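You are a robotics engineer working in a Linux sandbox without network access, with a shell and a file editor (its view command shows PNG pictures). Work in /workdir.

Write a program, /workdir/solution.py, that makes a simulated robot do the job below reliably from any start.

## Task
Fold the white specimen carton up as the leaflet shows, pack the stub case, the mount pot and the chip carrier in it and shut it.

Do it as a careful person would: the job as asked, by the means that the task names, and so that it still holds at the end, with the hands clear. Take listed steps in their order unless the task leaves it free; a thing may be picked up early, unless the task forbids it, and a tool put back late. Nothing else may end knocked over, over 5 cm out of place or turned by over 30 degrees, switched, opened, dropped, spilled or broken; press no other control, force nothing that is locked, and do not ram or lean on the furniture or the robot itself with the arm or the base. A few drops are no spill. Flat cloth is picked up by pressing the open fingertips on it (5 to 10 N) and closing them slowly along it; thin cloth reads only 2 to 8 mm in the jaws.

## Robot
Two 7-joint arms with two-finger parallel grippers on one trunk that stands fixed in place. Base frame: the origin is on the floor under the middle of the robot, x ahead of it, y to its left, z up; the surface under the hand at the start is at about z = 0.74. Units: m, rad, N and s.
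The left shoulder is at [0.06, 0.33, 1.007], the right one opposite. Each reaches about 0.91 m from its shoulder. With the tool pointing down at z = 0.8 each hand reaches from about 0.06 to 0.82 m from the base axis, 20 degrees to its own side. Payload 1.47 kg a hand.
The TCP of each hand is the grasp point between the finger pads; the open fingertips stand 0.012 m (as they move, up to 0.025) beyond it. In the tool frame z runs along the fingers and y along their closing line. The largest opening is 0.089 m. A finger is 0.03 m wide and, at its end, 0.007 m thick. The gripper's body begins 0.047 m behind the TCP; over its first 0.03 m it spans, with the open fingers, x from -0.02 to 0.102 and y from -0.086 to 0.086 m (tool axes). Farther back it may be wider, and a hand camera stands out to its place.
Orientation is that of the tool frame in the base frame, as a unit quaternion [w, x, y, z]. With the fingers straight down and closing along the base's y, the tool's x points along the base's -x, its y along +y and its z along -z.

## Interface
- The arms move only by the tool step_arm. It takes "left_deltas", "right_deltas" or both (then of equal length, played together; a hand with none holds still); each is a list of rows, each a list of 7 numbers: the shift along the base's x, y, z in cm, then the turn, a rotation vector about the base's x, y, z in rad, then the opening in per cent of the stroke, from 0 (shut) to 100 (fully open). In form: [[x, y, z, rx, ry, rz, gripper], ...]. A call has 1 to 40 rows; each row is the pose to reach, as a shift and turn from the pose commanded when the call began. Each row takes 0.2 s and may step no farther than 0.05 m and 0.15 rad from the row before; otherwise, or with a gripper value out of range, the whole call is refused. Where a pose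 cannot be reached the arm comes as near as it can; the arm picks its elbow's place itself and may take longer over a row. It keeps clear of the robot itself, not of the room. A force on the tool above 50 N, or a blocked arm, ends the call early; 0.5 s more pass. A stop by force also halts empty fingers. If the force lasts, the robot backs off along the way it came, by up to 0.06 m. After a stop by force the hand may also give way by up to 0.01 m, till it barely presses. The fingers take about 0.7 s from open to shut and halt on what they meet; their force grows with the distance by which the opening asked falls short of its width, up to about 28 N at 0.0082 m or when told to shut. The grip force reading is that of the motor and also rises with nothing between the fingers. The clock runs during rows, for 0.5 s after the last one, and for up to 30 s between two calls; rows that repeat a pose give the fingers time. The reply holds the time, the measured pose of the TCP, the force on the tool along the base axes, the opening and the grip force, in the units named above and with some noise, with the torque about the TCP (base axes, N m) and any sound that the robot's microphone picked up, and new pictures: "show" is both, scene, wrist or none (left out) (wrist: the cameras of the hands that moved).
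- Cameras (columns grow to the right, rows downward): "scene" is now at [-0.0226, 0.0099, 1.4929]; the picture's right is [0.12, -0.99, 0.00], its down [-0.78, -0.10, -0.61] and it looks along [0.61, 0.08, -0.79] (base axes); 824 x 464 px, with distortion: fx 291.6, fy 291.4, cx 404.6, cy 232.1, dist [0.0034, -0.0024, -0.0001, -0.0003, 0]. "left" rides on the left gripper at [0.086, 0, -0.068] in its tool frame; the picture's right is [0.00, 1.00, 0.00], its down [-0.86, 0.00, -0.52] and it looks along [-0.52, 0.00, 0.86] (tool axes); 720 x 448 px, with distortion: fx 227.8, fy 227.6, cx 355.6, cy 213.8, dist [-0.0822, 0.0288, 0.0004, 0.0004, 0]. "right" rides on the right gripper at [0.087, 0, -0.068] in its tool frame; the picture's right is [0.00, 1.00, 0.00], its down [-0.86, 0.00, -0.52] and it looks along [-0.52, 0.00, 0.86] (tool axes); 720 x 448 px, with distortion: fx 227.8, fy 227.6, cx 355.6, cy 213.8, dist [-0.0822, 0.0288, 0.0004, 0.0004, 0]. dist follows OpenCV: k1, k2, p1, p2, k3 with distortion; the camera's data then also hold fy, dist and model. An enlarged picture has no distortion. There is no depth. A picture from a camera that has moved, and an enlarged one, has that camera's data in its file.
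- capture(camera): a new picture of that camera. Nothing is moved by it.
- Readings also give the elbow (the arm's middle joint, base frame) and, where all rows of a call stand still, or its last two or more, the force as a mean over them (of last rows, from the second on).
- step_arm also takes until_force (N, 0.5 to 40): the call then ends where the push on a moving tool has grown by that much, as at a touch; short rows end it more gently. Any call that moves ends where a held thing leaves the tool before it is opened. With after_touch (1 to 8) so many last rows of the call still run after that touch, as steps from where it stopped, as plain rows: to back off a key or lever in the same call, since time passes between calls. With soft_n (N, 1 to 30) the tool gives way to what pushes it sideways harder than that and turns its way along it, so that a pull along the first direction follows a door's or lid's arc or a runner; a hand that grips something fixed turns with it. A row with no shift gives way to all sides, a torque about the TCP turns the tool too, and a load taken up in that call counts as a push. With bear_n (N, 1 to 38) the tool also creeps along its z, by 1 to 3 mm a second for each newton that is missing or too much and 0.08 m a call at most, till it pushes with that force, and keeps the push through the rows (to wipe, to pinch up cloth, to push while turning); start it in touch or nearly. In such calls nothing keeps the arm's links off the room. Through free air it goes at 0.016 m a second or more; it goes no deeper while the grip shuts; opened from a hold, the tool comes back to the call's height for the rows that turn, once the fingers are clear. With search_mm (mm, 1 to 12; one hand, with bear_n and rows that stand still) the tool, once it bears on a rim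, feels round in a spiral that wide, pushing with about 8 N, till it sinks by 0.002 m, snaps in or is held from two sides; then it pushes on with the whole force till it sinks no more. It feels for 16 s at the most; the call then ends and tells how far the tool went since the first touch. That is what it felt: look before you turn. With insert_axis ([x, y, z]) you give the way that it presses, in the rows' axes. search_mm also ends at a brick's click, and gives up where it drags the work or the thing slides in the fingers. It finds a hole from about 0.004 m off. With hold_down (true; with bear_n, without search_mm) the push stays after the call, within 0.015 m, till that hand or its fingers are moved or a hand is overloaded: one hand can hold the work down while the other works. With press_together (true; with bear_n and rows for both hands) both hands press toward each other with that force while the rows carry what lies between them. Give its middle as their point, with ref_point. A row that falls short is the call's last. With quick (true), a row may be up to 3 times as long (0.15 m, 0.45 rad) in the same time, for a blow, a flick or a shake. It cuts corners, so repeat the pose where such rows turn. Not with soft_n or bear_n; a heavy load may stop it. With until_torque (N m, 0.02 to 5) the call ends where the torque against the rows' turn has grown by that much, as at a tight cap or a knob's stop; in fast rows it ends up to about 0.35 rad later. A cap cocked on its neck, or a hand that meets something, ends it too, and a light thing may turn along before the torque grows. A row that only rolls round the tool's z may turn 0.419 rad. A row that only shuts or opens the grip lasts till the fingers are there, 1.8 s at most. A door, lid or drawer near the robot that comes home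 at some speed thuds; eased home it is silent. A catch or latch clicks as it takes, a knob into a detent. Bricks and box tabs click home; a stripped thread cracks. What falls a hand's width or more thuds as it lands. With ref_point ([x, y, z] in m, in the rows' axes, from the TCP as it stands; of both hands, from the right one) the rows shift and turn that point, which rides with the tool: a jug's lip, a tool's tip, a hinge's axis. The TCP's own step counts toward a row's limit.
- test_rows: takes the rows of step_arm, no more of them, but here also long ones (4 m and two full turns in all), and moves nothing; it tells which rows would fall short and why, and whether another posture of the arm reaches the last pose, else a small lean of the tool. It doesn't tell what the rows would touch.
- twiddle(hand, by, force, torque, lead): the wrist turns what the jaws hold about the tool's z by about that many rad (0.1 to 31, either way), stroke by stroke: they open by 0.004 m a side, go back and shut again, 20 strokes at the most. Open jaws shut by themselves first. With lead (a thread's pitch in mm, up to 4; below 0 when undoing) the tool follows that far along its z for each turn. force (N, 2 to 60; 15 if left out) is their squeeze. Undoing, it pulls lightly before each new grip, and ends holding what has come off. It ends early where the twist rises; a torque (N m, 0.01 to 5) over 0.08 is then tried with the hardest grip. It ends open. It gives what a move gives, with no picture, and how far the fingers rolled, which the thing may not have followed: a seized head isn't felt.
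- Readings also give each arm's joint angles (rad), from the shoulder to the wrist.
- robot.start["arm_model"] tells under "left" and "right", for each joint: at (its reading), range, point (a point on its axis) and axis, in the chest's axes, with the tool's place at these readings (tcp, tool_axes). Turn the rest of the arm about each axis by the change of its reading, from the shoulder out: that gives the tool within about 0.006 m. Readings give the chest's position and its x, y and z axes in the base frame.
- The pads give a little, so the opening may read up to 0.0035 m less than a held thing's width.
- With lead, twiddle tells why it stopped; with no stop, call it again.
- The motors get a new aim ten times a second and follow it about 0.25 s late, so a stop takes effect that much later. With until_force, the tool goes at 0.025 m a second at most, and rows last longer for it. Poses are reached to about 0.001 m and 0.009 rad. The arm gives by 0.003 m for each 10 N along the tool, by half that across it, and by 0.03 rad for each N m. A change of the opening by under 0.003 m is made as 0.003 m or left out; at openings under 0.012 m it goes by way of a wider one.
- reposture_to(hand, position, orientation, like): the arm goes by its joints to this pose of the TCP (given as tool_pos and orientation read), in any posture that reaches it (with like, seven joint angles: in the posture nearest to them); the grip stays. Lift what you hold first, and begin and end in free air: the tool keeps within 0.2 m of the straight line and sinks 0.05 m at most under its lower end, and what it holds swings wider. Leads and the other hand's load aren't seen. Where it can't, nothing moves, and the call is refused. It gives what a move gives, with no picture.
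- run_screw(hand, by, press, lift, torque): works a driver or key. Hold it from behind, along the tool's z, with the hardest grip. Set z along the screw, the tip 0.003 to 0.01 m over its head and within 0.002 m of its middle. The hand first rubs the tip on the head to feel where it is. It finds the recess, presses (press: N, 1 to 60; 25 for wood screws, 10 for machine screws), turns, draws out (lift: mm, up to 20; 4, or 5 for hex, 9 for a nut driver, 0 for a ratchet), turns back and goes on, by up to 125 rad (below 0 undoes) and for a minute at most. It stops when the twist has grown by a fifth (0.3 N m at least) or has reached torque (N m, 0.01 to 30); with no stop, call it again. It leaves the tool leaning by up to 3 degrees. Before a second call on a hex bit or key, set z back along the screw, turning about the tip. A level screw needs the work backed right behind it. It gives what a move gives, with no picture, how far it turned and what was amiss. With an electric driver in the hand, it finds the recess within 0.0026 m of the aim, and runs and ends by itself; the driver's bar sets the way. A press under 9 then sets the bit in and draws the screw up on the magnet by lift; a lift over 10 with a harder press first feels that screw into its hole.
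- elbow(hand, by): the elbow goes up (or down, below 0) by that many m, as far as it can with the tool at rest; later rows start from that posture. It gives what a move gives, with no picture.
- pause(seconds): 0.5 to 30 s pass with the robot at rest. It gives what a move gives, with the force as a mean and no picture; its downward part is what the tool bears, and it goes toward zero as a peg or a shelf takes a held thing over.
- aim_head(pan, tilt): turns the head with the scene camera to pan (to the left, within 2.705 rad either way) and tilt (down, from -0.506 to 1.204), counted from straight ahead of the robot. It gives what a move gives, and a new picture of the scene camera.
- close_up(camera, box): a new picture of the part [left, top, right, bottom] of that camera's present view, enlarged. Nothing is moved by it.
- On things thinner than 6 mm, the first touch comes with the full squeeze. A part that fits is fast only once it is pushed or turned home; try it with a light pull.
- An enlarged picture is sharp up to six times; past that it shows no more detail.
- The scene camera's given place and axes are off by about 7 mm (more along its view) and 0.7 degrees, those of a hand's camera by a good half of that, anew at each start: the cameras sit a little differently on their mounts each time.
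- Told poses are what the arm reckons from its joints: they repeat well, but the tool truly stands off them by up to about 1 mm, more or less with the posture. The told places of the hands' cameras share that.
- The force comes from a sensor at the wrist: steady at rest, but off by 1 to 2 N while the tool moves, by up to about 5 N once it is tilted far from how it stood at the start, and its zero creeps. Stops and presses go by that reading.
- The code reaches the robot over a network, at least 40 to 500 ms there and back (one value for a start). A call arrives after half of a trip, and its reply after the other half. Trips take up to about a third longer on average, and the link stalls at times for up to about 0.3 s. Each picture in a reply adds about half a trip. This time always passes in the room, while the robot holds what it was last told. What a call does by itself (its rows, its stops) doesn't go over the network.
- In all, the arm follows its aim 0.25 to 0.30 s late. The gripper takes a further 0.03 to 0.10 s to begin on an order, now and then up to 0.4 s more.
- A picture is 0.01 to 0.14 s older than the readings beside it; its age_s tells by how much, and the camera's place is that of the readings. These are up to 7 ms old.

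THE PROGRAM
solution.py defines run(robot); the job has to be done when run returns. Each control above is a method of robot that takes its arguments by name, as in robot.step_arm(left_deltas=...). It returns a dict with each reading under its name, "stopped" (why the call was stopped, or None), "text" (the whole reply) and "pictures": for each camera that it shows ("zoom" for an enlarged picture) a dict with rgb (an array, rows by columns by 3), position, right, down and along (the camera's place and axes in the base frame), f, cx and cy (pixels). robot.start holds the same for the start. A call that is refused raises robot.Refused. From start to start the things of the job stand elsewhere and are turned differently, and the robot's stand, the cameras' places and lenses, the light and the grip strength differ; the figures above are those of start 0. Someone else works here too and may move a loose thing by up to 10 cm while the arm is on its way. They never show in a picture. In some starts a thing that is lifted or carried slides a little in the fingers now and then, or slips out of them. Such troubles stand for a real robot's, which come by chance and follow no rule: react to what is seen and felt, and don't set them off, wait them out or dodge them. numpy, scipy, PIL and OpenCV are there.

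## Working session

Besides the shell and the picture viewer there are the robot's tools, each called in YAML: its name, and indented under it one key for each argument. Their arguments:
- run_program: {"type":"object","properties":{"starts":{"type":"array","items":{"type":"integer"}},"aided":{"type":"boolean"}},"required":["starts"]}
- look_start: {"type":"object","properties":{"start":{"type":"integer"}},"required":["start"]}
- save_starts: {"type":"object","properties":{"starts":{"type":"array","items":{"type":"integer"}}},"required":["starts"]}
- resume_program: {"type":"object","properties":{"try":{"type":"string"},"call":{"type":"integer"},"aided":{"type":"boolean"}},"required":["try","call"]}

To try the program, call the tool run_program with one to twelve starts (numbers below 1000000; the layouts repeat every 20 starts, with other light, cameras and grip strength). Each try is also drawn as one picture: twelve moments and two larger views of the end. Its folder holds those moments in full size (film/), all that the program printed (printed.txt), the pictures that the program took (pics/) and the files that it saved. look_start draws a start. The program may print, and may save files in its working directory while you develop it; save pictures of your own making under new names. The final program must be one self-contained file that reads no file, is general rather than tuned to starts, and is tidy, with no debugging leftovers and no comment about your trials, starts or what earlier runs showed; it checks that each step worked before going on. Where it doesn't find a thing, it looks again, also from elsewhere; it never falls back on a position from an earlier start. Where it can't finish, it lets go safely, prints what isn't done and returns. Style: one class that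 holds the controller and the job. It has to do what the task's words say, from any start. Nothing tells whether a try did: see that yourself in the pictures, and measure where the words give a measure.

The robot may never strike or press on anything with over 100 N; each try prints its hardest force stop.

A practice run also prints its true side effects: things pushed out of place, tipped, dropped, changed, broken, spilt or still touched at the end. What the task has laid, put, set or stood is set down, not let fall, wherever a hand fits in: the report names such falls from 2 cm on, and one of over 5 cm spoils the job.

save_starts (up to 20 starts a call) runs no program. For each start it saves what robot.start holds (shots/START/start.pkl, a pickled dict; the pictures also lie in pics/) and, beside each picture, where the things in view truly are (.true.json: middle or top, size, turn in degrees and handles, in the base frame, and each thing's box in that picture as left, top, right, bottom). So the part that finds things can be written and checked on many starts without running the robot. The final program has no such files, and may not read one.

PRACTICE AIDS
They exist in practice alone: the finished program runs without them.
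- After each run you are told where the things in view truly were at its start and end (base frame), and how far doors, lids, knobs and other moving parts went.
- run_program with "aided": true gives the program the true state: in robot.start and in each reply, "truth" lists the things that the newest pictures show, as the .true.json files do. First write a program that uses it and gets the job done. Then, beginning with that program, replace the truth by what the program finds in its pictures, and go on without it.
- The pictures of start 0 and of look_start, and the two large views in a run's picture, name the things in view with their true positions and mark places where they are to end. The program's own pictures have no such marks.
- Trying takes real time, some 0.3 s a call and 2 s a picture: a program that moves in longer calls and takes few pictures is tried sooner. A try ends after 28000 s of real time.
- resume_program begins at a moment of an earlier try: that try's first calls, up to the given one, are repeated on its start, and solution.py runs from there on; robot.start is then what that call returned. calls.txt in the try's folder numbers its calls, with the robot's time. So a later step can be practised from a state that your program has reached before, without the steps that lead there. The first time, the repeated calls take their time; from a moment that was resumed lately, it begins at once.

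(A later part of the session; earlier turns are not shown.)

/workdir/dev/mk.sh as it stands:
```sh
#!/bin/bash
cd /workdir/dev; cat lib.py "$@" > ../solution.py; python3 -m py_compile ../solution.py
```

View /tmp/m.png

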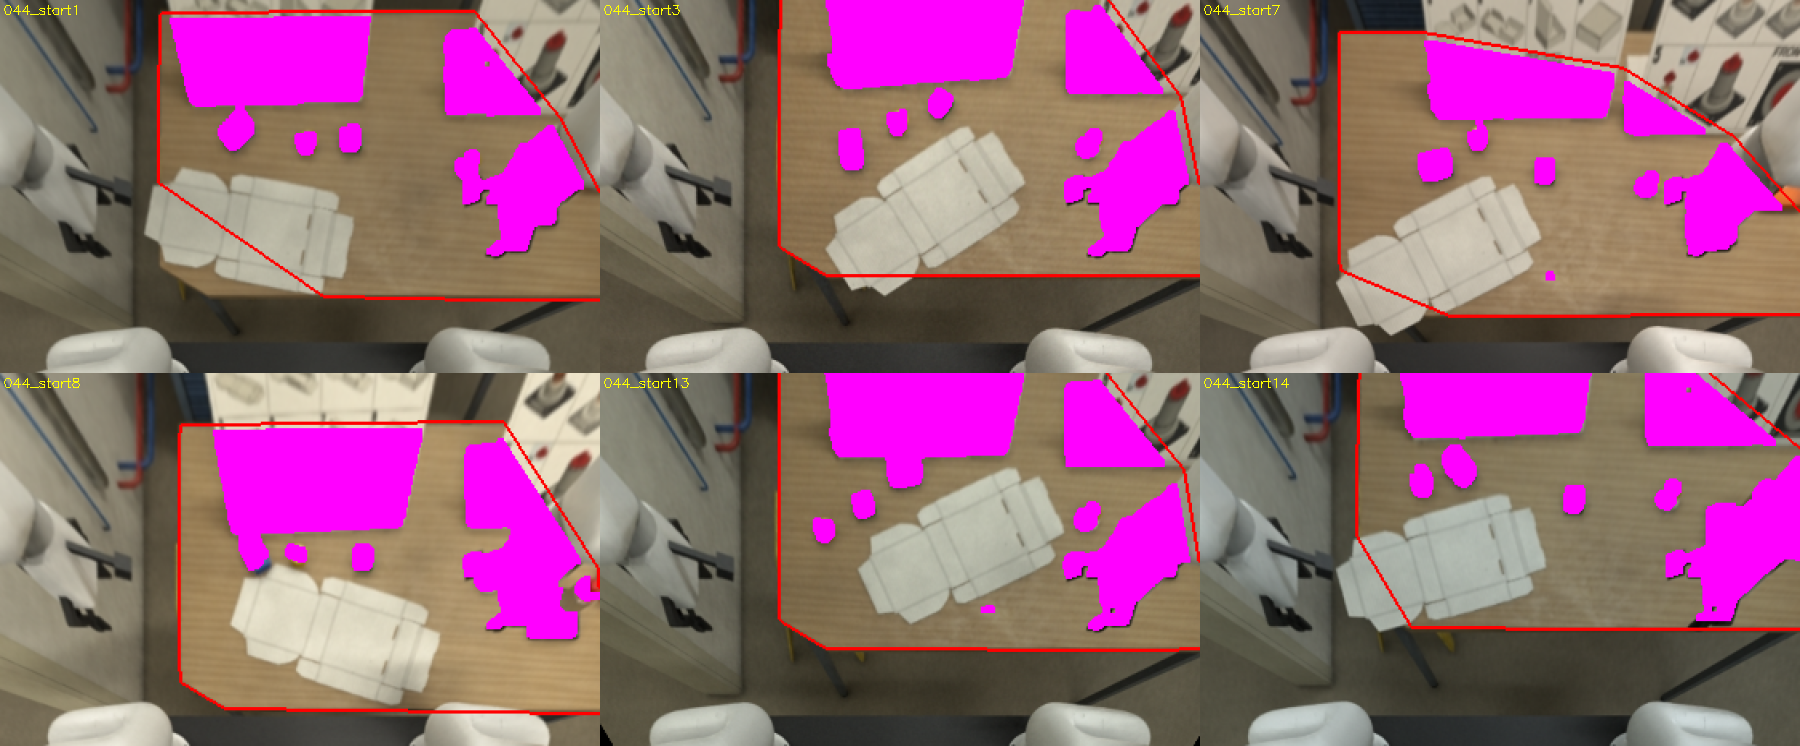

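```bash
cd /workdir; ls; ls src dev; wc -l src/*.py; cat src/mk.sh; cat src/a_head.py src/a_model.py
```

```text
__pycache__
dev
pics
runs
shots
solution.py
src
start0
dev:
e1.py
e10.py
e11.py
e12.py
e13.py
e14.py
e15.py
e16.py
e17.py
e18.py
e19.py
e2.py
e20.py
e21.py
e3.py
e4.py
e5.py
e6.py
e7.py
e8.py
e9.py
kin.py
lg.sh
lib.py
mk.sh
mont.py
off.py
prim.py
rec.py
t1.py
t2.py
t3.py
t4.py
t5.py
top.py

src:
a_head.py
a_model.py
b_ctrl.py
c_see.py
d_fold.py
dev0.py
mk.sh
x0.py
x1.py
x2.py
x3.py
   45 src/a_head.py
   54 src/a_model.py
  215 src/b_ctrl.py
  232 src/c_see.py
  276 src/d_fold.py
   45 src/dev0.py
   19 src/x0.py
   34 src/x1.py
   17 src/x2.py
    8 src/x3.py
  945 total
#!/bin/bash
cd /workdir/src; python3 - "$@" <<'P'
import sys,os
h=open('a_head.py').read(); i=h.index('def turn(')
s=h[:i]+open('a_model.py').read()+h[i:]
for f in('b_ctrl.py','c_see.py','d_fold.py','e_pack.py','f_job.py'):
    if os.path.exists(f): s+=open(f).read()
for f in sys.argv[1:]: s+=open(f).read()
open('../solution.py','w').write(s)
P
python3 -m py_compile ../solution.py
"""Fold the specimen carton, pack three items in it and shut it.

Lengths are in mm and angles in degrees. The carton's frame has its origin on the table under
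the middle of the carton's base, y toward the lid, z up and x toward the far side wall.
"""
import cv2
import numpy as np
from scipy.optimize import least_squares
from scipy.spatial.transform import Rotation

LEFT, RIGHT = 'left', 'right'
OTHER = {LEFT: RIGHT, RIGHT: LEFT}
SIDE = {LEFT: 1, RIGHT: -1}
UP = np.array([0.0, 0.0, 1.0])
FAR, NEAR, BACK, FRONT = (1, 0), (-1, 0), (0, 1), (0, -1)
EASY = {LEFT: FRONT, RIGHT: BACK}  # where each hand's camera points with a relaxed wrist
STROKE = 89.0
CARD = 3.0

# Half the thickness of the shut fingers (second row) at heights above their tip (first row).
FINGERS = np.array([[0, 8.9, 9, 42, 50, 58, 62, 65], [6, 6, 13, 13, 19, 33, 50, 56]])


def turn(axis, degrees):
    return Rotation.from_rotvec(np.radians(degrees) * np.asarray(axis, float)).as_matrix()


def point(xy, z=0.0):
    return np.array([xy[0], xy[1], z], float)


def sincos(degrees):
    return np.sin(np.radians(degrees)), np.cos(np.radians(degrees))


def tool(camera, lean=(0, 0)):
    """Fingers down, the camera toward `camera`, the wrist leaning by `lean` toward x and y."""
    x = point(camera) / np.hypot(*camera)
    return turn([-lean[1], lean[0], 0], 1) @ np.column_stack([x, np.cross(-UP, x), -UP])


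class Failed(Exception):
    """A step of the job could not be done."""


def mirrored(half):
    return half + [(-x, y) for x, y in reversed(half)]


def rim(outline):
    """Points every 4 mm round an outline, the same a little farther along it, and a little outside it."""
    rows = []
    for start, end in zip(np.array(outline), np.roll(outline, -1, axis=0)):
        length = np.linalg.norm(end - start)
        dx, dy = (end - start) / length
        count = max(1, round(length / 4))
        for x, y in start + np.outer(np.arange(0.5, count) / count, end - start):
            rows.append([(x, y, 0), (x + dx, y + dy, 0), (x + dy, y - dx, 0)])
    return np.swapaxes(rows, 0, 1)


# The blank's panels, parents first: parent, a point of the hinge, the way the panel runs from it, outline.
PANELS = {
    'base': (None, (0, 0), BACK, mirrored([(81.5, -81.7), (81.5, 81.7)])),
    'front': ('base', (0, -81.7), FRONT, mirrored([(83.6, -130), (83.6, -81.7)])),
    'top': ('front', (0, -130), FRONT, mirrored([(79.5, -136), (79.5, -130)])),
    'inner': ('top', (0, -136), FRONT, mirrored([(27, -183.6), (30, -186.5), (60, -186.5), (63, -183.6),
                                                 (76.4, -183.6), (79.2, -136)])),
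    'back': ('base', (0, 81.7), BACK, mirrored([(81.8, 81.7), (81.8, 130)])),
    'lid': ('back', (0, 130), BACK, mirrored([(77.7, 130), (77.7, 283)])),
    'flap': ('lid', (0, 283), BACK, mirrored([(72.3, 283), (60.7, 322)])),
}
for _side, _sign in (('far', 1), ('near', -1)):
    for _name, _parent, (_x, _y), _out, _outline in (
            ('side', 'base', (81.5, 0), (_sign, 0), [(81.5, -78), (130.4, -78), (130.4, 78), (81.5, 78)]),
            ('front ear', _side + ' side', (106, -78), FRONT,
             [(85.2, -139), (118.6, -139), (128.3, -118.5), (128.3, -78), (85.2, -78)]),
            ('back ear', _side + ' side', (106, 78), BACK,
             [(85, 78), (128, 78), (128, 113), (118.2, 133), (85, 133)]),
            ('wing', 'lid', (77, 220), (_sign, 0),
             [(77.7, 135.3), (85, 137), (92, 141.3), (101, 150.8), (110, 164.5), (117.2, 179.5), (117.2, 259.8),
              (77.7, 275.7)])):
        PANELS[f'{_side} {_name}'] = (_parent, (_sign * _x, _y), _out,
                                      [(_sign * x, y) for x, y in _outline[::_sign]])
RIMS = {name: rim(panel[3]) for name, panel in PANELS.items()}

# Flaps that are lifted off the table by their edge: middle of the hinge, way out, length.
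FLAPS = {'far side': ((81.5, 0), FAR, 49), 'near side': ((-81.5, 0), NEAR, 49),
         'far wing': ((77, 220), FAR, 40), 'near wing': ((-77, 220), NEAR, 40), 'flap': ((0, 283), BACK, 39)}

# Things to pack, in order: half length, half width, height, corner radius, and their place in the carton.
ITEMS = {'stub case': (36, 22, 20, 3, (-34, 2)), 'mount pot': (21, 21, 21, 21, (34, 30)),
         'chip carrier': (22, 22, 18, 3, (34, -26))}
COMPASS = np.array([(np.cos(angle), np.sin(angle)) for angle in np.radians(np.arange(5, 360, 10))])

# The part of the base frame's x and y that is mapped: corner, size and cell.
MAP = np.array([-150, -750]), (1300, 1500), 4
```

```bash
cd /workdir; cat src/b_ctrl.py
```

```text
class CartonJob:
    def __init__(self, robot):
        self.robot = robot
        self.reply = robot.start
        self.arms = robot.start['arm_model']
        self.chest = np.array(robot.start['chest position'])
        self.aim = {}  # per hand: commanded position, rotation and opening
        self.pressing = {}  # per hand that holds the work down: its sideways correction
        for hand in (LEFT, RIGHT):
            self.aim[hand] = (None, None, min(STROKE, 1000 * self.reply[hand + '_grip_width']))
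            self.sync(hand)
        self.origin = np.array([0.0, 0.0, 740.0])
        self.yaw = 0.0
        self.angles = dict.fromkeys(PANELS, 0.0)
        self.loose = set()  # folds whose angle is not held by anything
        self.mounts = {camera: np.zeros(6) for camera in ('scene', LEFT, RIGHT)}
        self.last = {}  # per camera: its latest whole picture
        self.places = {}  # per item: x, y and turn where it was last seen
        self.support = self.room = None
        self.clicks = 0

    # ------------------------------------------------------------------ frames and readings

    @property
    def axes(self):
        return turn(UP, self.yaw)

    def to_world(self, local):
        return self.origin + np.asarray(local, float) @ self.axes.T

    def to_carton(self, world):
        return (np.asarray(world, float) - self.origin) @ self.axes

    def measured(self, hand):
        w, x, y, z = self.reply[hand + '_orientation']
        return 1000 * np.array(self.reply[hand + '_tool_pos']), Rotation.from_quat([x, y, z, w]).as_matrix()

    def opening(self, hand):
        return 1000 * self.reply[hand + '_grip_width']

    def force(self, hand):
        return np.array(self.reply[hand + '_ft_force']) @ self.axes

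    @staticmethod
    def finger_length(opening):
        return 25 - 12 * (opening / STROKE) ** 2

    def tip(self, hand):
        position, rotation = self.measured(hand)
        return self.to_carton(position + rotation[:, 2] * self.finger_length(self.opening(hand)))

    def pose(self, tip, rotation, opening=0.0):
        """The hand's pose that puts the fingertips' middle at `tip`, given in the carton's frame."""
        rotation = self.axes @ rotation
        return self.to_world(tip) - rotation[:, 2] * self.finger_length(opening), rotation, opening

    def shifted(self, hand, shift=(0, 0, 0), opening=None):
        position, rotation, now = self.aim[hand]
        return position + self.axes @ shift, rotation, now if opening is None else opening

    def sync(self, hand):
        self.aim[hand] = (*self.measured(hand), self.aim[hand][2])

    def call(self, control, **arguments):
        reply = getattr(self.robot, control)(**arguments)
        if 'left_tool_pos' in reply:
            self.reply = reply
        self.clicks += sum(line.count('click') for line in reply['text'].split('\n') if 'heard' in line)
        return reply

    # ------------------------------------------------------------------ moving

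    def rows(self, hand, way, step):
        rows = []
        position, rotation, opening = self.aim[hand]
        for goal in way:
            spin = Rotation.from_matrix(goal[1] @ rotation.T).as_rotvec(degrees=True)
            count = max(1, int(np.ceil(max(np.linalg.norm(goal[0] - position) / step,
                                           np.linalg.norm(spin) / 7.5) - 1e-6)))
            rows += [(position + u * (goal[0] - position), turn(spin, u) @ rotation,
                      opening + u * (goal[2] - opening)) for u in np.arange(1, count + 1) / count]
            position, rotation, opening = goal
        return rows

    def move_both(self, ways, step=40.0, **options):
        """Take each hand through its poses. Returns why the motion stopped early, or None."""
        rows = {hand: self.rows(hand, way, step) for hand, way in ways.items()}
        count = max(map(len, rows.values()))
        rows = {hand: way + way[-1:] * (count - len(way)) for hand, way in rows.items()}
        done = 0
        while done < count:
            deltas = {}
            for hand, way in rows.items():
                start, facing, _ = self.aim[hand]
                deltas[hand + '_deltas'] = [
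                    [*((position - start) / 10).tolist(),
                     *Rotation.from_matrix(rotation @ facing.T).as_rotvec().tolist(),
                     float(np.clip(100 * opening / STROKE, 0, 100))]
                    for position, rotation, opening in way[done:done + 40]]
            reply = self.call('step_arm', **deltas, **options)
            stop = reply['stopped']
            for hand, way in rows.items():
                self.aim[hand] = way[done:done + 40][-1]
                if stop or 'bear_n' in options:
                    self.sync(hand)
            if stop and 'left the tool' in stop:
                done += max(0, int(stop.split('row ')[1].split()[0]) - 1)
            elif stop:
                return stop
            elif 'out of reach' in reply['text'] and any(
                    np.linalg.norm(self.measured(hand)[0] - self.aim[hand][0]) > 15 for hand in rows):
                raise Failed('a pose is out of reach')
            else:
                done += 40
        return None

    def move(self, hand, way, step=40.0, **options):
        return self.move_both({hand: way}, step, **options)

    def stay(self, hand, rows):
        return [self.aim[hand]] * rows

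    def kinematics(self, hand, joints):
        """The tool's position (m), rotation and Jacobian at these joint angles."""
        arm = self.arms[hand]
        axes = np.array(arm['axis'])
        turns = Rotation.from_rotvec(axes * (joints - arm['at'])[:, None]).as_matrix()
        rotation, shift = np.eye(3), np.zeros(3)
        points, directions = [], []
        for pivot, axis, spin in zip(np.array(arm['point']) + self.chest, axes, turns):
            points.append(rotation @ pivot + shift)
            directions.append(rotation @ axis)
            shift = shift + rotation @ (pivot - spin @ pivot)
            rotation = rotation @ spin
        position = rotation @ (arm['tcp'] + self.chest) + shift
        jacobian = np.vstack([np.cross(directions, position - np.array(points)).T, np.transpose(directions)])
        return position, rotation @ np.transpose(arm['tool_axes']), jacobian

    def posture(self, hand, pose):
        """Joint angles for a pose with the elbow up, and how far (mm) they fall short of it."""
        arm = self.arms[hand]
        low, high = np.transpose(arm['range'])
        goal = pose[0] / 1000
        away = goal - self.chest - arm['point'][0]
        weights = np.array([1, 1, 1, 0.3, 0.3, 0.3])
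        found = []
        for roll in (-2, 0, 2):
            joints = np.array([np.arctan2(away[1], away[0]) * arm['axis'][0][2], 0.4, 0, 1.6, 0, 1.2, roll])
            for count in range(40):
                position, rotation, jacobian = self.kinematics(hand, joints)
                error = weights * np.r_[goal - position, Rotation.from_matrix(pose[1] @ rotation.T).as_rotvec()]
                jacobian = jacobian * weights[:, None]
                inverse = jacobian.T @ np.linalg.inv(jacobian @ jacobian.T + 1e-4 * np.eye(6))
                wish = np.clip(low + 0.4 - joints, 0, None) - np.clip(joints - high + 0.4, 0, None)
                wish[2] -= joints[2] * (count < 30)
                change = inverse @ error + 0.3 * (wish - inverse @ jacobian @ wish)
                joints = np.clip(joints + change / max(1, np.abs(change).max() / 0.3), low + 0.03, high - 0.03)
            short = 1000 * np.linalg.norm(error)
            found.append((short + 0.1 * abs(joints[6]) + 0.1 * abs(joints[2]), short, joints))
        _, short, joints = min(found, key=lambda entry: entry[0])
        return joints, short

    def reposture(self, hand, pose):
        x, y, z, w = Rotation.from_matrix(pose[1]).as_quat().tolist()
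        try:
            self.call('reposture_to', hand=hand, position=(pose[0] / 1000).tolist(), orientation=[w, x, y, z],
                      like=self.posture(hand, pose)[0].tolist())
        except self.robot.Refused:
            return False
        self.sync(hand)
        return True

    def travel(self, hand, xy, rotation, opening=0.0, z=110.0):
        """Rise, then go through free air to a point over the work, ending with the elbow up."""
        goal = self.pose(point(xy, z), rotation, opening)
        rise = self.origin[2] + 135 - self.aim[hand][0][2]
        if rise > 2:
            self.move(hand, [self.shifted(hand, UP * rise)])
        if not self.reposture(hand, goal):
            self.reposture(hand, (1000 * np.array([0.42, 0.2 * SIDE[hand], 0.98]), goal[1]))
            if not self.reposture(hand, goal):
                raise Failed('the arm finds no way')
        if np.linalg.norm(self.aim[hand][0] - goal[0]) > 2 or abs(opening - self.aim[hand][2]) > 1:
            self.move(hand, [goal])
        self.aim[hand] = goal

    def parked(self, hand):
        return np.linalg.norm(self.to_world(self.tip(hand)) - [330, 370 * SIDE[hand], self.origin[2] + 180]) < 30

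    def park(self, *hands):
        for hand in hands or (LEFT, RIGHT):
            if not self.parked(hand):
                self.travel(hand, self.to_carton([330, 370 * SIDE[hand], 0]), self.axes.T @ tool(EASY[hand]),
                            self.aim[hand][2], 180)

    def press(self, hand, way, force):
        self.pressing.setdefault(hand, np.zeros(3))
        self.move(hand, way, step=2, bear_n=force, hold_down=True, insert_axis=[0, 0, -1])

    def hold(self, hand, xy, rotation, forces, opening=0.0, z=CARD, bias=(0, 0)):
        """Come down on the carton and keep it pressed to the table without pushing it aside."""
        self.move(hand, [self.pose(point(xy, z + 12), rotation, opening)])
        rest = self.force(hand)
        self.move(hand, [self.pose(point(xy, z - 6), rotation, opening)], until_force=2)
        for force in np.atleast_1d(forces).tolist():
            self.press(hand, self.stay(hand, 4), force)
            correction = point((self.force(hand) - rest)[:2] + bias) / 1.5
            self.pressing[hand] += correction
            self.press(hand, [self.shifted(hand, correction)] * 3, force)

    def release(self, hand, rise=55.0):
        back = 16 * UP - self.pressing.pop(hand, np.zeros(3))
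        self.move(hand, [self.shifted(hand, back), self.shifted(hand, back + rise * UP)], step=8)
        self.sync(hand)
```

```bash
cd /workdir; cat src/c_see.py
```

```text
    # ------------------------------------------------------------------ pictures

    def look(self, camera, at=None):
        """A picture, enlarged round the points `at` if given, with maps of the table's wood and of white card."""
        if at is None:
            view = self.call('capture', camera=camera)['pictures'][camera]
        else:
            pixels = self.project(self.last[camera], at)
            size = np.array(self.last[camera]['red'].shape[::-1])
            half = size / 2 * np.clip((np.ptp(pixels, axis=0) / size).max(), 0.2, 0.9)
            middle = np.clip((pixels.min(0) + pixels.max(0)) / 2, half + 1, size - half - 1)
            box = np.r_[middle - half, middle + half].astype(int).tolist()
            view = self.call('close_up', camera=camera, box=box)['pictures']['zoom']
        rgb = cv2.GaussianBlur(view['rgb'].astype(np.float32), (0, 0), 0.7)
        red, green, blue = np.moveaxis(rgb, -1, 0)
        ratio = cv2.blur(blue, (5, 5)) / cv2.blur(red + 1, (5, 5))
        wood = float(np.percentile(ratio[red > 50], 7 if at is None else 20))
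        table = (abs(ratio / wood - 1.02) < 0.15) & (red > 40) & (abs(green / (red + 1) / wood ** 0.45 - 1) < 0.15)
        view = {'fy': view['f'], 'dist': np.zeros(5), **view, 'camera': camera, 'rgb': rgb, 'red': red.copy(),
                'wood': wood, 'table': np.float32(table), 'card': np.maximum(blue / wood - red, 0) / 0.48}
        if at is None:
            self.last[camera] = view
        return view

    def camera_frame(self, view):
        """The camera's place and axes, corrected for how it really sits on its mount."""
        mount = self.mounts[view['camera']]
        axes = np.array([view['right'], view['down'], view['along']])
        shift, spin = mount.reshape(2, 3) @ (np.eye(3) if view['camera'] == 'scene' else axes)
        return 1000 * np.array(view['position']) + shift, axes @ turn(spin, 1)

    def project(self, view, world):
        eye, axes = self.camera_frame(view)
        x, y, depth = np.moveaxis((world - eye) @ axes.T, -1, 0)
        x, y = np.array([x, y]) / np.maximum(depth, np.hypot(x, y) / 4)
        k1, k2, p1, p2, _ = view['dist']
        r2 = x * x + y * y
        scale = 1 + k1 * r2 + k2 * r2 * r2 + 2 * p1 * y + 2 * p2 * x
        return np.stack([view['cx'] + view['f'] * (x * scale + p2 * r2),
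                         view['cy'] + view['fy'] * (y * scale + p1 * r2)], -1)

    @staticmethod
    def sample(image, pixels):
        return cv2.remap(image, pixels.astype(np.float32), None, cv2.INTER_LINEAR, borderValue=0)

    def top_view(self, view, image, corner, size, step, z=0.0):
        """The image as it lies on the level `z` above the table; rows run along the base's x."""
        grid = np.moveaxis(np.mgrid[0:size[0]:step, 0:size[1]:step, 0:1][..., 0], 0, -1)
        return self.sample(image, self.project(view, grid + point(corner, self.origin[2] + z)))

    # ------------------------------------------------------------------ the carton in pictures

    def frames(self):
        """For each panel, the rotation and shift from the flat blank to where it is now."""
        frames = {None: (self.axes, self.origin)}
        for name, (parent, hinge, out, _) in PANELS.items():
            rotation, shift = frames[parent]
            if self.angles[name]:
                bend, hinge = turn([out[1], -out[0], 0], self.angles[name]), point(hinge, CARD / 2)
                rotation, shift = rotation @ bend, shift + rotation @ (hinge - bend @ hinge)
            frames[name] = rotation, shift
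        return frames

    def outline(self, view, names=PANELS):
        """Points round the panels' faces that are turned to the camera, and points just beyond them."""
        frames, eye = self.frames(), self.camera_frame(view)[0]
        found = []
        for name in names:
            rotation, shift = frames[name]
            face = CARD * UP * ((eye - shift) @ rotation[:, 2] > CARD / 2)
            found.append((RIMS[name] + face) @ rotation.T + shift)
        return np.concatenate(found, axis=1)

    def profiles(self, view, points, reach):
        """Across each outline point: its pixel, the way out, and how clearly card ends at each offset."""
        pixels, along, beyond = self.project(view, points)
        normals = (along - pixels)[:, ::-1] * [1, -1]
        normals *= np.sign(((beyond - pixels) * normals).sum(1))[:, None]
        normals /= np.linalg.norm(normals, axis=1)[:, None] + 1e-9
        lines = pixels[:, None] + np.arange(-reach - 2, reach + 3)[:, None] * normals[:, None]
        card, red = self.sample(view['card'], lines), self.sample(view['red'], lines)
        inside, outside = card[:, :-4], card[:, 4:]
        steps = (inside - outside) / (inside + 8) * (inside > np.maximum(0.6 * red[:, :-4], 30))
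        lit = self.sample(view['red'], pixels[:, None] + (reach + np.array([[3], [6], [9]])) * normals[:, None])
        return pixels, normals, steps * (lit.max(1, keepdims=True) > 0.35 * inside), card[:, 1:-3] - card[:, 3:-1]

    def edges(self, view, reach):
        """Match the model's visible edges in a picture. Also returns how many of them could be expected."""
        points = self.outline(view)
        pixels, normals, steps, slopes = self.profiles(view, points, reach)
        owner = np.repeat(np.arange(1, len(PANELS) + 1), [RIMS[name].shape[1] for name in PANELS])
        eye = self.camera_frame(view)[0]
        drawn = np.zeros(view['card'].shape, np.uint8)
        for index in sorted(set(owner), key=lambda index: (
                points[0, owner == index, 2].max() > self.origin[2] + 15,
                -np.linalg.norm(points[0, owner == index].mean(0) - eye))):
            cv2.fillPoly(drawn, [np.round(pixels[owner == index]).astype(np.int32)], int(index))
        inner, outer = (cv2.remap(drawn, (pixels + offset * normals)[None].astype(np.float32), None,
                                  cv2.INTER_NEAREST)[0] for offset in (-1.5, 4))
        usable = (inner == owner) & ((outer == 0) | (points[0, :, 2] > self.origin[2] + 15))
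        strength = slopes * (steps > 0.45) / (1 + (np.arange(-reach, reach + 1) / reach) ** 2)
        best = np.clip(strength.argmax(1), 1, 2 * reach - 1)
        before, peak, after = (slopes[np.arange(len(best)), best + shift] for shift in (-1, 0, 1))
        offsets = best - reach + 0.5 * (after - before) / np.maximum(2 * peak - before - after, 1e-3)
        matched = usable & (strength.max(1) > 0) & (peak >= np.maximum(before, after))
        expected = usable & (outer == 0) & (self.sample(view['table'], (pixels + 5 * normals)[None])[0] > 0.9)
        return np.flatnonzero(matched), (pixels + offsets[:, None] * normals)[matched], normals[matched], expected

    def fit(self, views, reaches=(12, 6, 3, 2), cameras=(), freedom=30.0):
        """Adjust the carton's place, its loose folds and these cameras' mounts to the pictures.

        Returns the share of the expected outline that was found where the model has it.
        """
        loose = sorted(self.loose)
        start = np.concatenate([self.origin[:2], [self.yaw], [self.angles[name] for name in loose]]
                               + [self.mounts[camera] for camera in cameras])
        spread = np.array([freedom, freedom, freedom / 3] + [8] * len(loose) + [5, 5, 5, 0.5, 0.5, 0.5] * len(cameras))

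        def misses(change, matches):
            state = start + spread * change
            self.origin[:2], self.yaw = state[:2], state[2]
            self.angles.update(zip(loose, state[3:]))
            self.mounts.update(zip(cameras, state[3 + len(loose):].reshape(-1, 6)))
            return [((self.project(view, self.outline(view)[0, index]) - targets) * normals).sum(1)
                    for view, (index, targets, normals, _) in zip(views, matches)]

        change = np.zeros(len(start))
        for reach in reaches:
            matches = [self.edges(view, reach) for view in views]
            for _ in range(3):
                errors = np.concatenate(misses(change, matches))
                slopes = np.transpose([(np.concatenate(misses(change + 0.002 * unit, matches)) - errors) / 0.002
                                       for unit in np.eye(len(start))])
                weighted = slopes.T * 0.3 / (1 + (errors / (0.25 * reach)) ** 2)
                change = change - np.linalg.solve(weighted @ slopes + np.eye(len(start)), weighted @ errors + change)
            errors = misses(change, matches)
        self.debug = matches, errors
        found = sum(expected[index[np.abs(error) < 1.5]].sum() for (index, _, _, expected), error in zip(matches, errors))
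        return found / max(60, sum(match[3].sum() for match in matches))

    def fold_angle(self, views, name):
        """Try the whole range of one fold against the pictures and keep the angle that fits best."""
        scores = {}
        for angle in range(-10, 125):
            self.angles[name] = float(angle)
            scores[angle] = sum(np.clip(self.profiles(view, self.outline(view, [name]), 0)[2], 0, None).sum()
                                for view in views)
        self.angles[name] = float(max(scores, key=scores.get))
        return self.angles[name]

    def search(self, view):
        """Slide and turn the carton's silhouette over a top view of the whole work place."""
        (corner, _, step), half = MAP, 88
        card = self.top_view(view, np.clip(view['card'] / (view['red'] + 25), 0.3, 0.75), *MAP)
        eye, best = self.camera_frame(view)[0], (-np.inf,)
        for self.yaw in range(-180, 180, 3):
            shape = np.zeros((2 * half + 1, 2 * half + 1), np.float32)
            for name in PANELS:
                rays = self.outline(view, [name])[0] - eye
                ground = eye + rays * (self.origin[2] - eye[2]) / rays[:, 2:] - self.origin
                cv2.fillPoly(shape, [np.round(ground[:, 1::-1] / step + half).astype(np.int32)], 1)
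            ring = cv2.dilate(shape, np.ones((11, 11))) - shape
            _, score, _, (column, row) = cv2.minMaxLoc(
                cv2.matchTemplate(card, shape / shape.sum() - ring / ring.sum(), cv2.TM_CCORR))
            best = max(best, (score, self.yaw, row + half, column + half))
        self.yaw, self.origin[:2] = best[1], corner + step * np.array(best[2:])

    # ------------------------------------------------------------------ the table and the items in pictures

    def map_table(self, view):
        """Map how far each place lies inside the table's edge, and how far from anything that stands on it."""
        red = self.top_view(view, view['red'], *MAP)
        wood = self.top_view(view, view['table'], *MAP) > 0.5
        wood &= red > 0.62 * np.percentile(red[wood], 85)
        wood = cv2.morphologyEx(wood.astype(np.uint8), cv2.MORPH_OPEN, np.ones((3, 3)))
        _, labels, sizes, _ = cv2.connectedComponentsWithStats(wood)
        table = np.zeros_like(wood)
        corners = cv2.boxPoints(cv2.minAreaRect(cv2.findNonZero(np.uint8(wood & (sizes[labels, 4] > 1000)))))
        cv2.fillConvexPoly(table, np.round(corners).astype(np.int32), 1)
        drawn = np.zeros_like(view['red'])
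        for name in PANELS:
            cv2.fillPoly(drawn, [np.round(self.project(view, self.outline(view, [name])[0])).astype(np.int32)], 1)
        carton = cv2.dilate(self.top_view(view, drawn, *MAP), np.ones((7, 7))) > 0.5
        things = np.uint8(cv2.erode(table, np.ones((21, 21))) & (1 - wood) & ~carton)
        things = cv2.morphologyEx(things, cv2.MORPH_OPEN, np.ones((7, 7)))
        for name, place in self.places.items():
            cells = (self.footprint(name, place) - MAP[0])[:, ::-1] / MAP[2]
            cv2.fillConvexPoly(things, np.round(cells).astype(np.int32), 1)
        inside, outside, self.room = (MAP[2] * cv2.distanceTransform(mask, cv2.DIST_L2, 5)
                                      for mask in (table, 1 - table, 1 - things))
        self.support = inside - outside

    def on_map(self, chart, world):
        cells = (np.asarray(world)[..., 1::-1] - MAP[0][::-1]) / MAP[2]
        return self.sample(chart, cells.reshape(len(cells), -1, 2)).reshape(cells.shape[:-1])

    @staticmethod
    def footprint(name, place, margin=0.0):
        """Points round an item that stands at x, y and turn."""
        half_length, half_width, _, radius, _ = ITEMS[name]
        points = np.sign(COMPASS) * [half_length - radius, half_width - radius] + (radius + margin) * COMPASS
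        return place[:2] + points @ turn(UP, place[2])[:2, :2].T

    def find_item(self, view, name, near=None):
        """An item's x, y and turn in the base frame, from the outline of its colour; None if it isn't seen."""
        red, green, blue = np.moveaxis(view['rgb'] / [1, view['wood'] ** 0.45, view['wood']], -1, 0)
        colour = {'stub case': (blue > 2 * red + 10) & (blue > 1.4 * green),
                  'mount pot': (blue < 0.7 * red - 5) & (green > 0.85 * red) & (green < 1.3 * red),
                  'chip carrier': (green > 1.5 * red + 5) & (green > 1.05 * blue)}[name]
        corner, size = (np.array([150, -650]), (850, 1150)) if near is None else (near[:2] - 170, (340, 340))
        height = ITEMS[name][2]
        mask = np.uint8(self.top_view(view, np.float32(colour), corner, size, 1, height / 2) > 0.4)
        mask = cv2.morphologyEx(mask, cv2.MORPH_CLOSE, np.ones((9, 9)))
        eye = self.camera_frame(view)[0] - self.origin[2] * UP
        blur = 0.6 + 0.7 * eye[2] / view['f']

        def misses(place, extent):
            rays = self.footprint(name, place, place[3]) - eye[:2]
            seen = np.vstack([eye[:2] + rays * (eye[2] - height / 2) / (eye[2] - z) for z in (0, height)])
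            return np.r_[(seen @ COMPASS.T).max(0) - extent, 3 * (place[3] + blur)]

        fits = []
        for contour in cv2.findContours(mask, cv2.RETR_EXTERNAL, cv2.CHAIN_APPROX_SIMPLE)[0]:
            hull = cv2.convexHull(contour)
            if 900 < cv2.contourArea(hull) < 9000:
                hull = corner + hull[:, 0, ::-1]
                fits += [least_squares(misses, [*hull.mean(0), yaw, 0], args=((hull @ COMPASS.T).max(0),),
                                       x_scale=[1, 1, 2, 1]) for yaw in (10, 55, 100, 145)]
        best = min(fits, key=lambda fit: fit.cost, default=None)
        self.debug = [(fit.x, np.sqrt(np.mean(fit.fun ** 2))) for fit in fits]
        return best.x[:3] if best is not None and np.sqrt(np.mean(best.fun ** 2)) < 1 + blur else None
```

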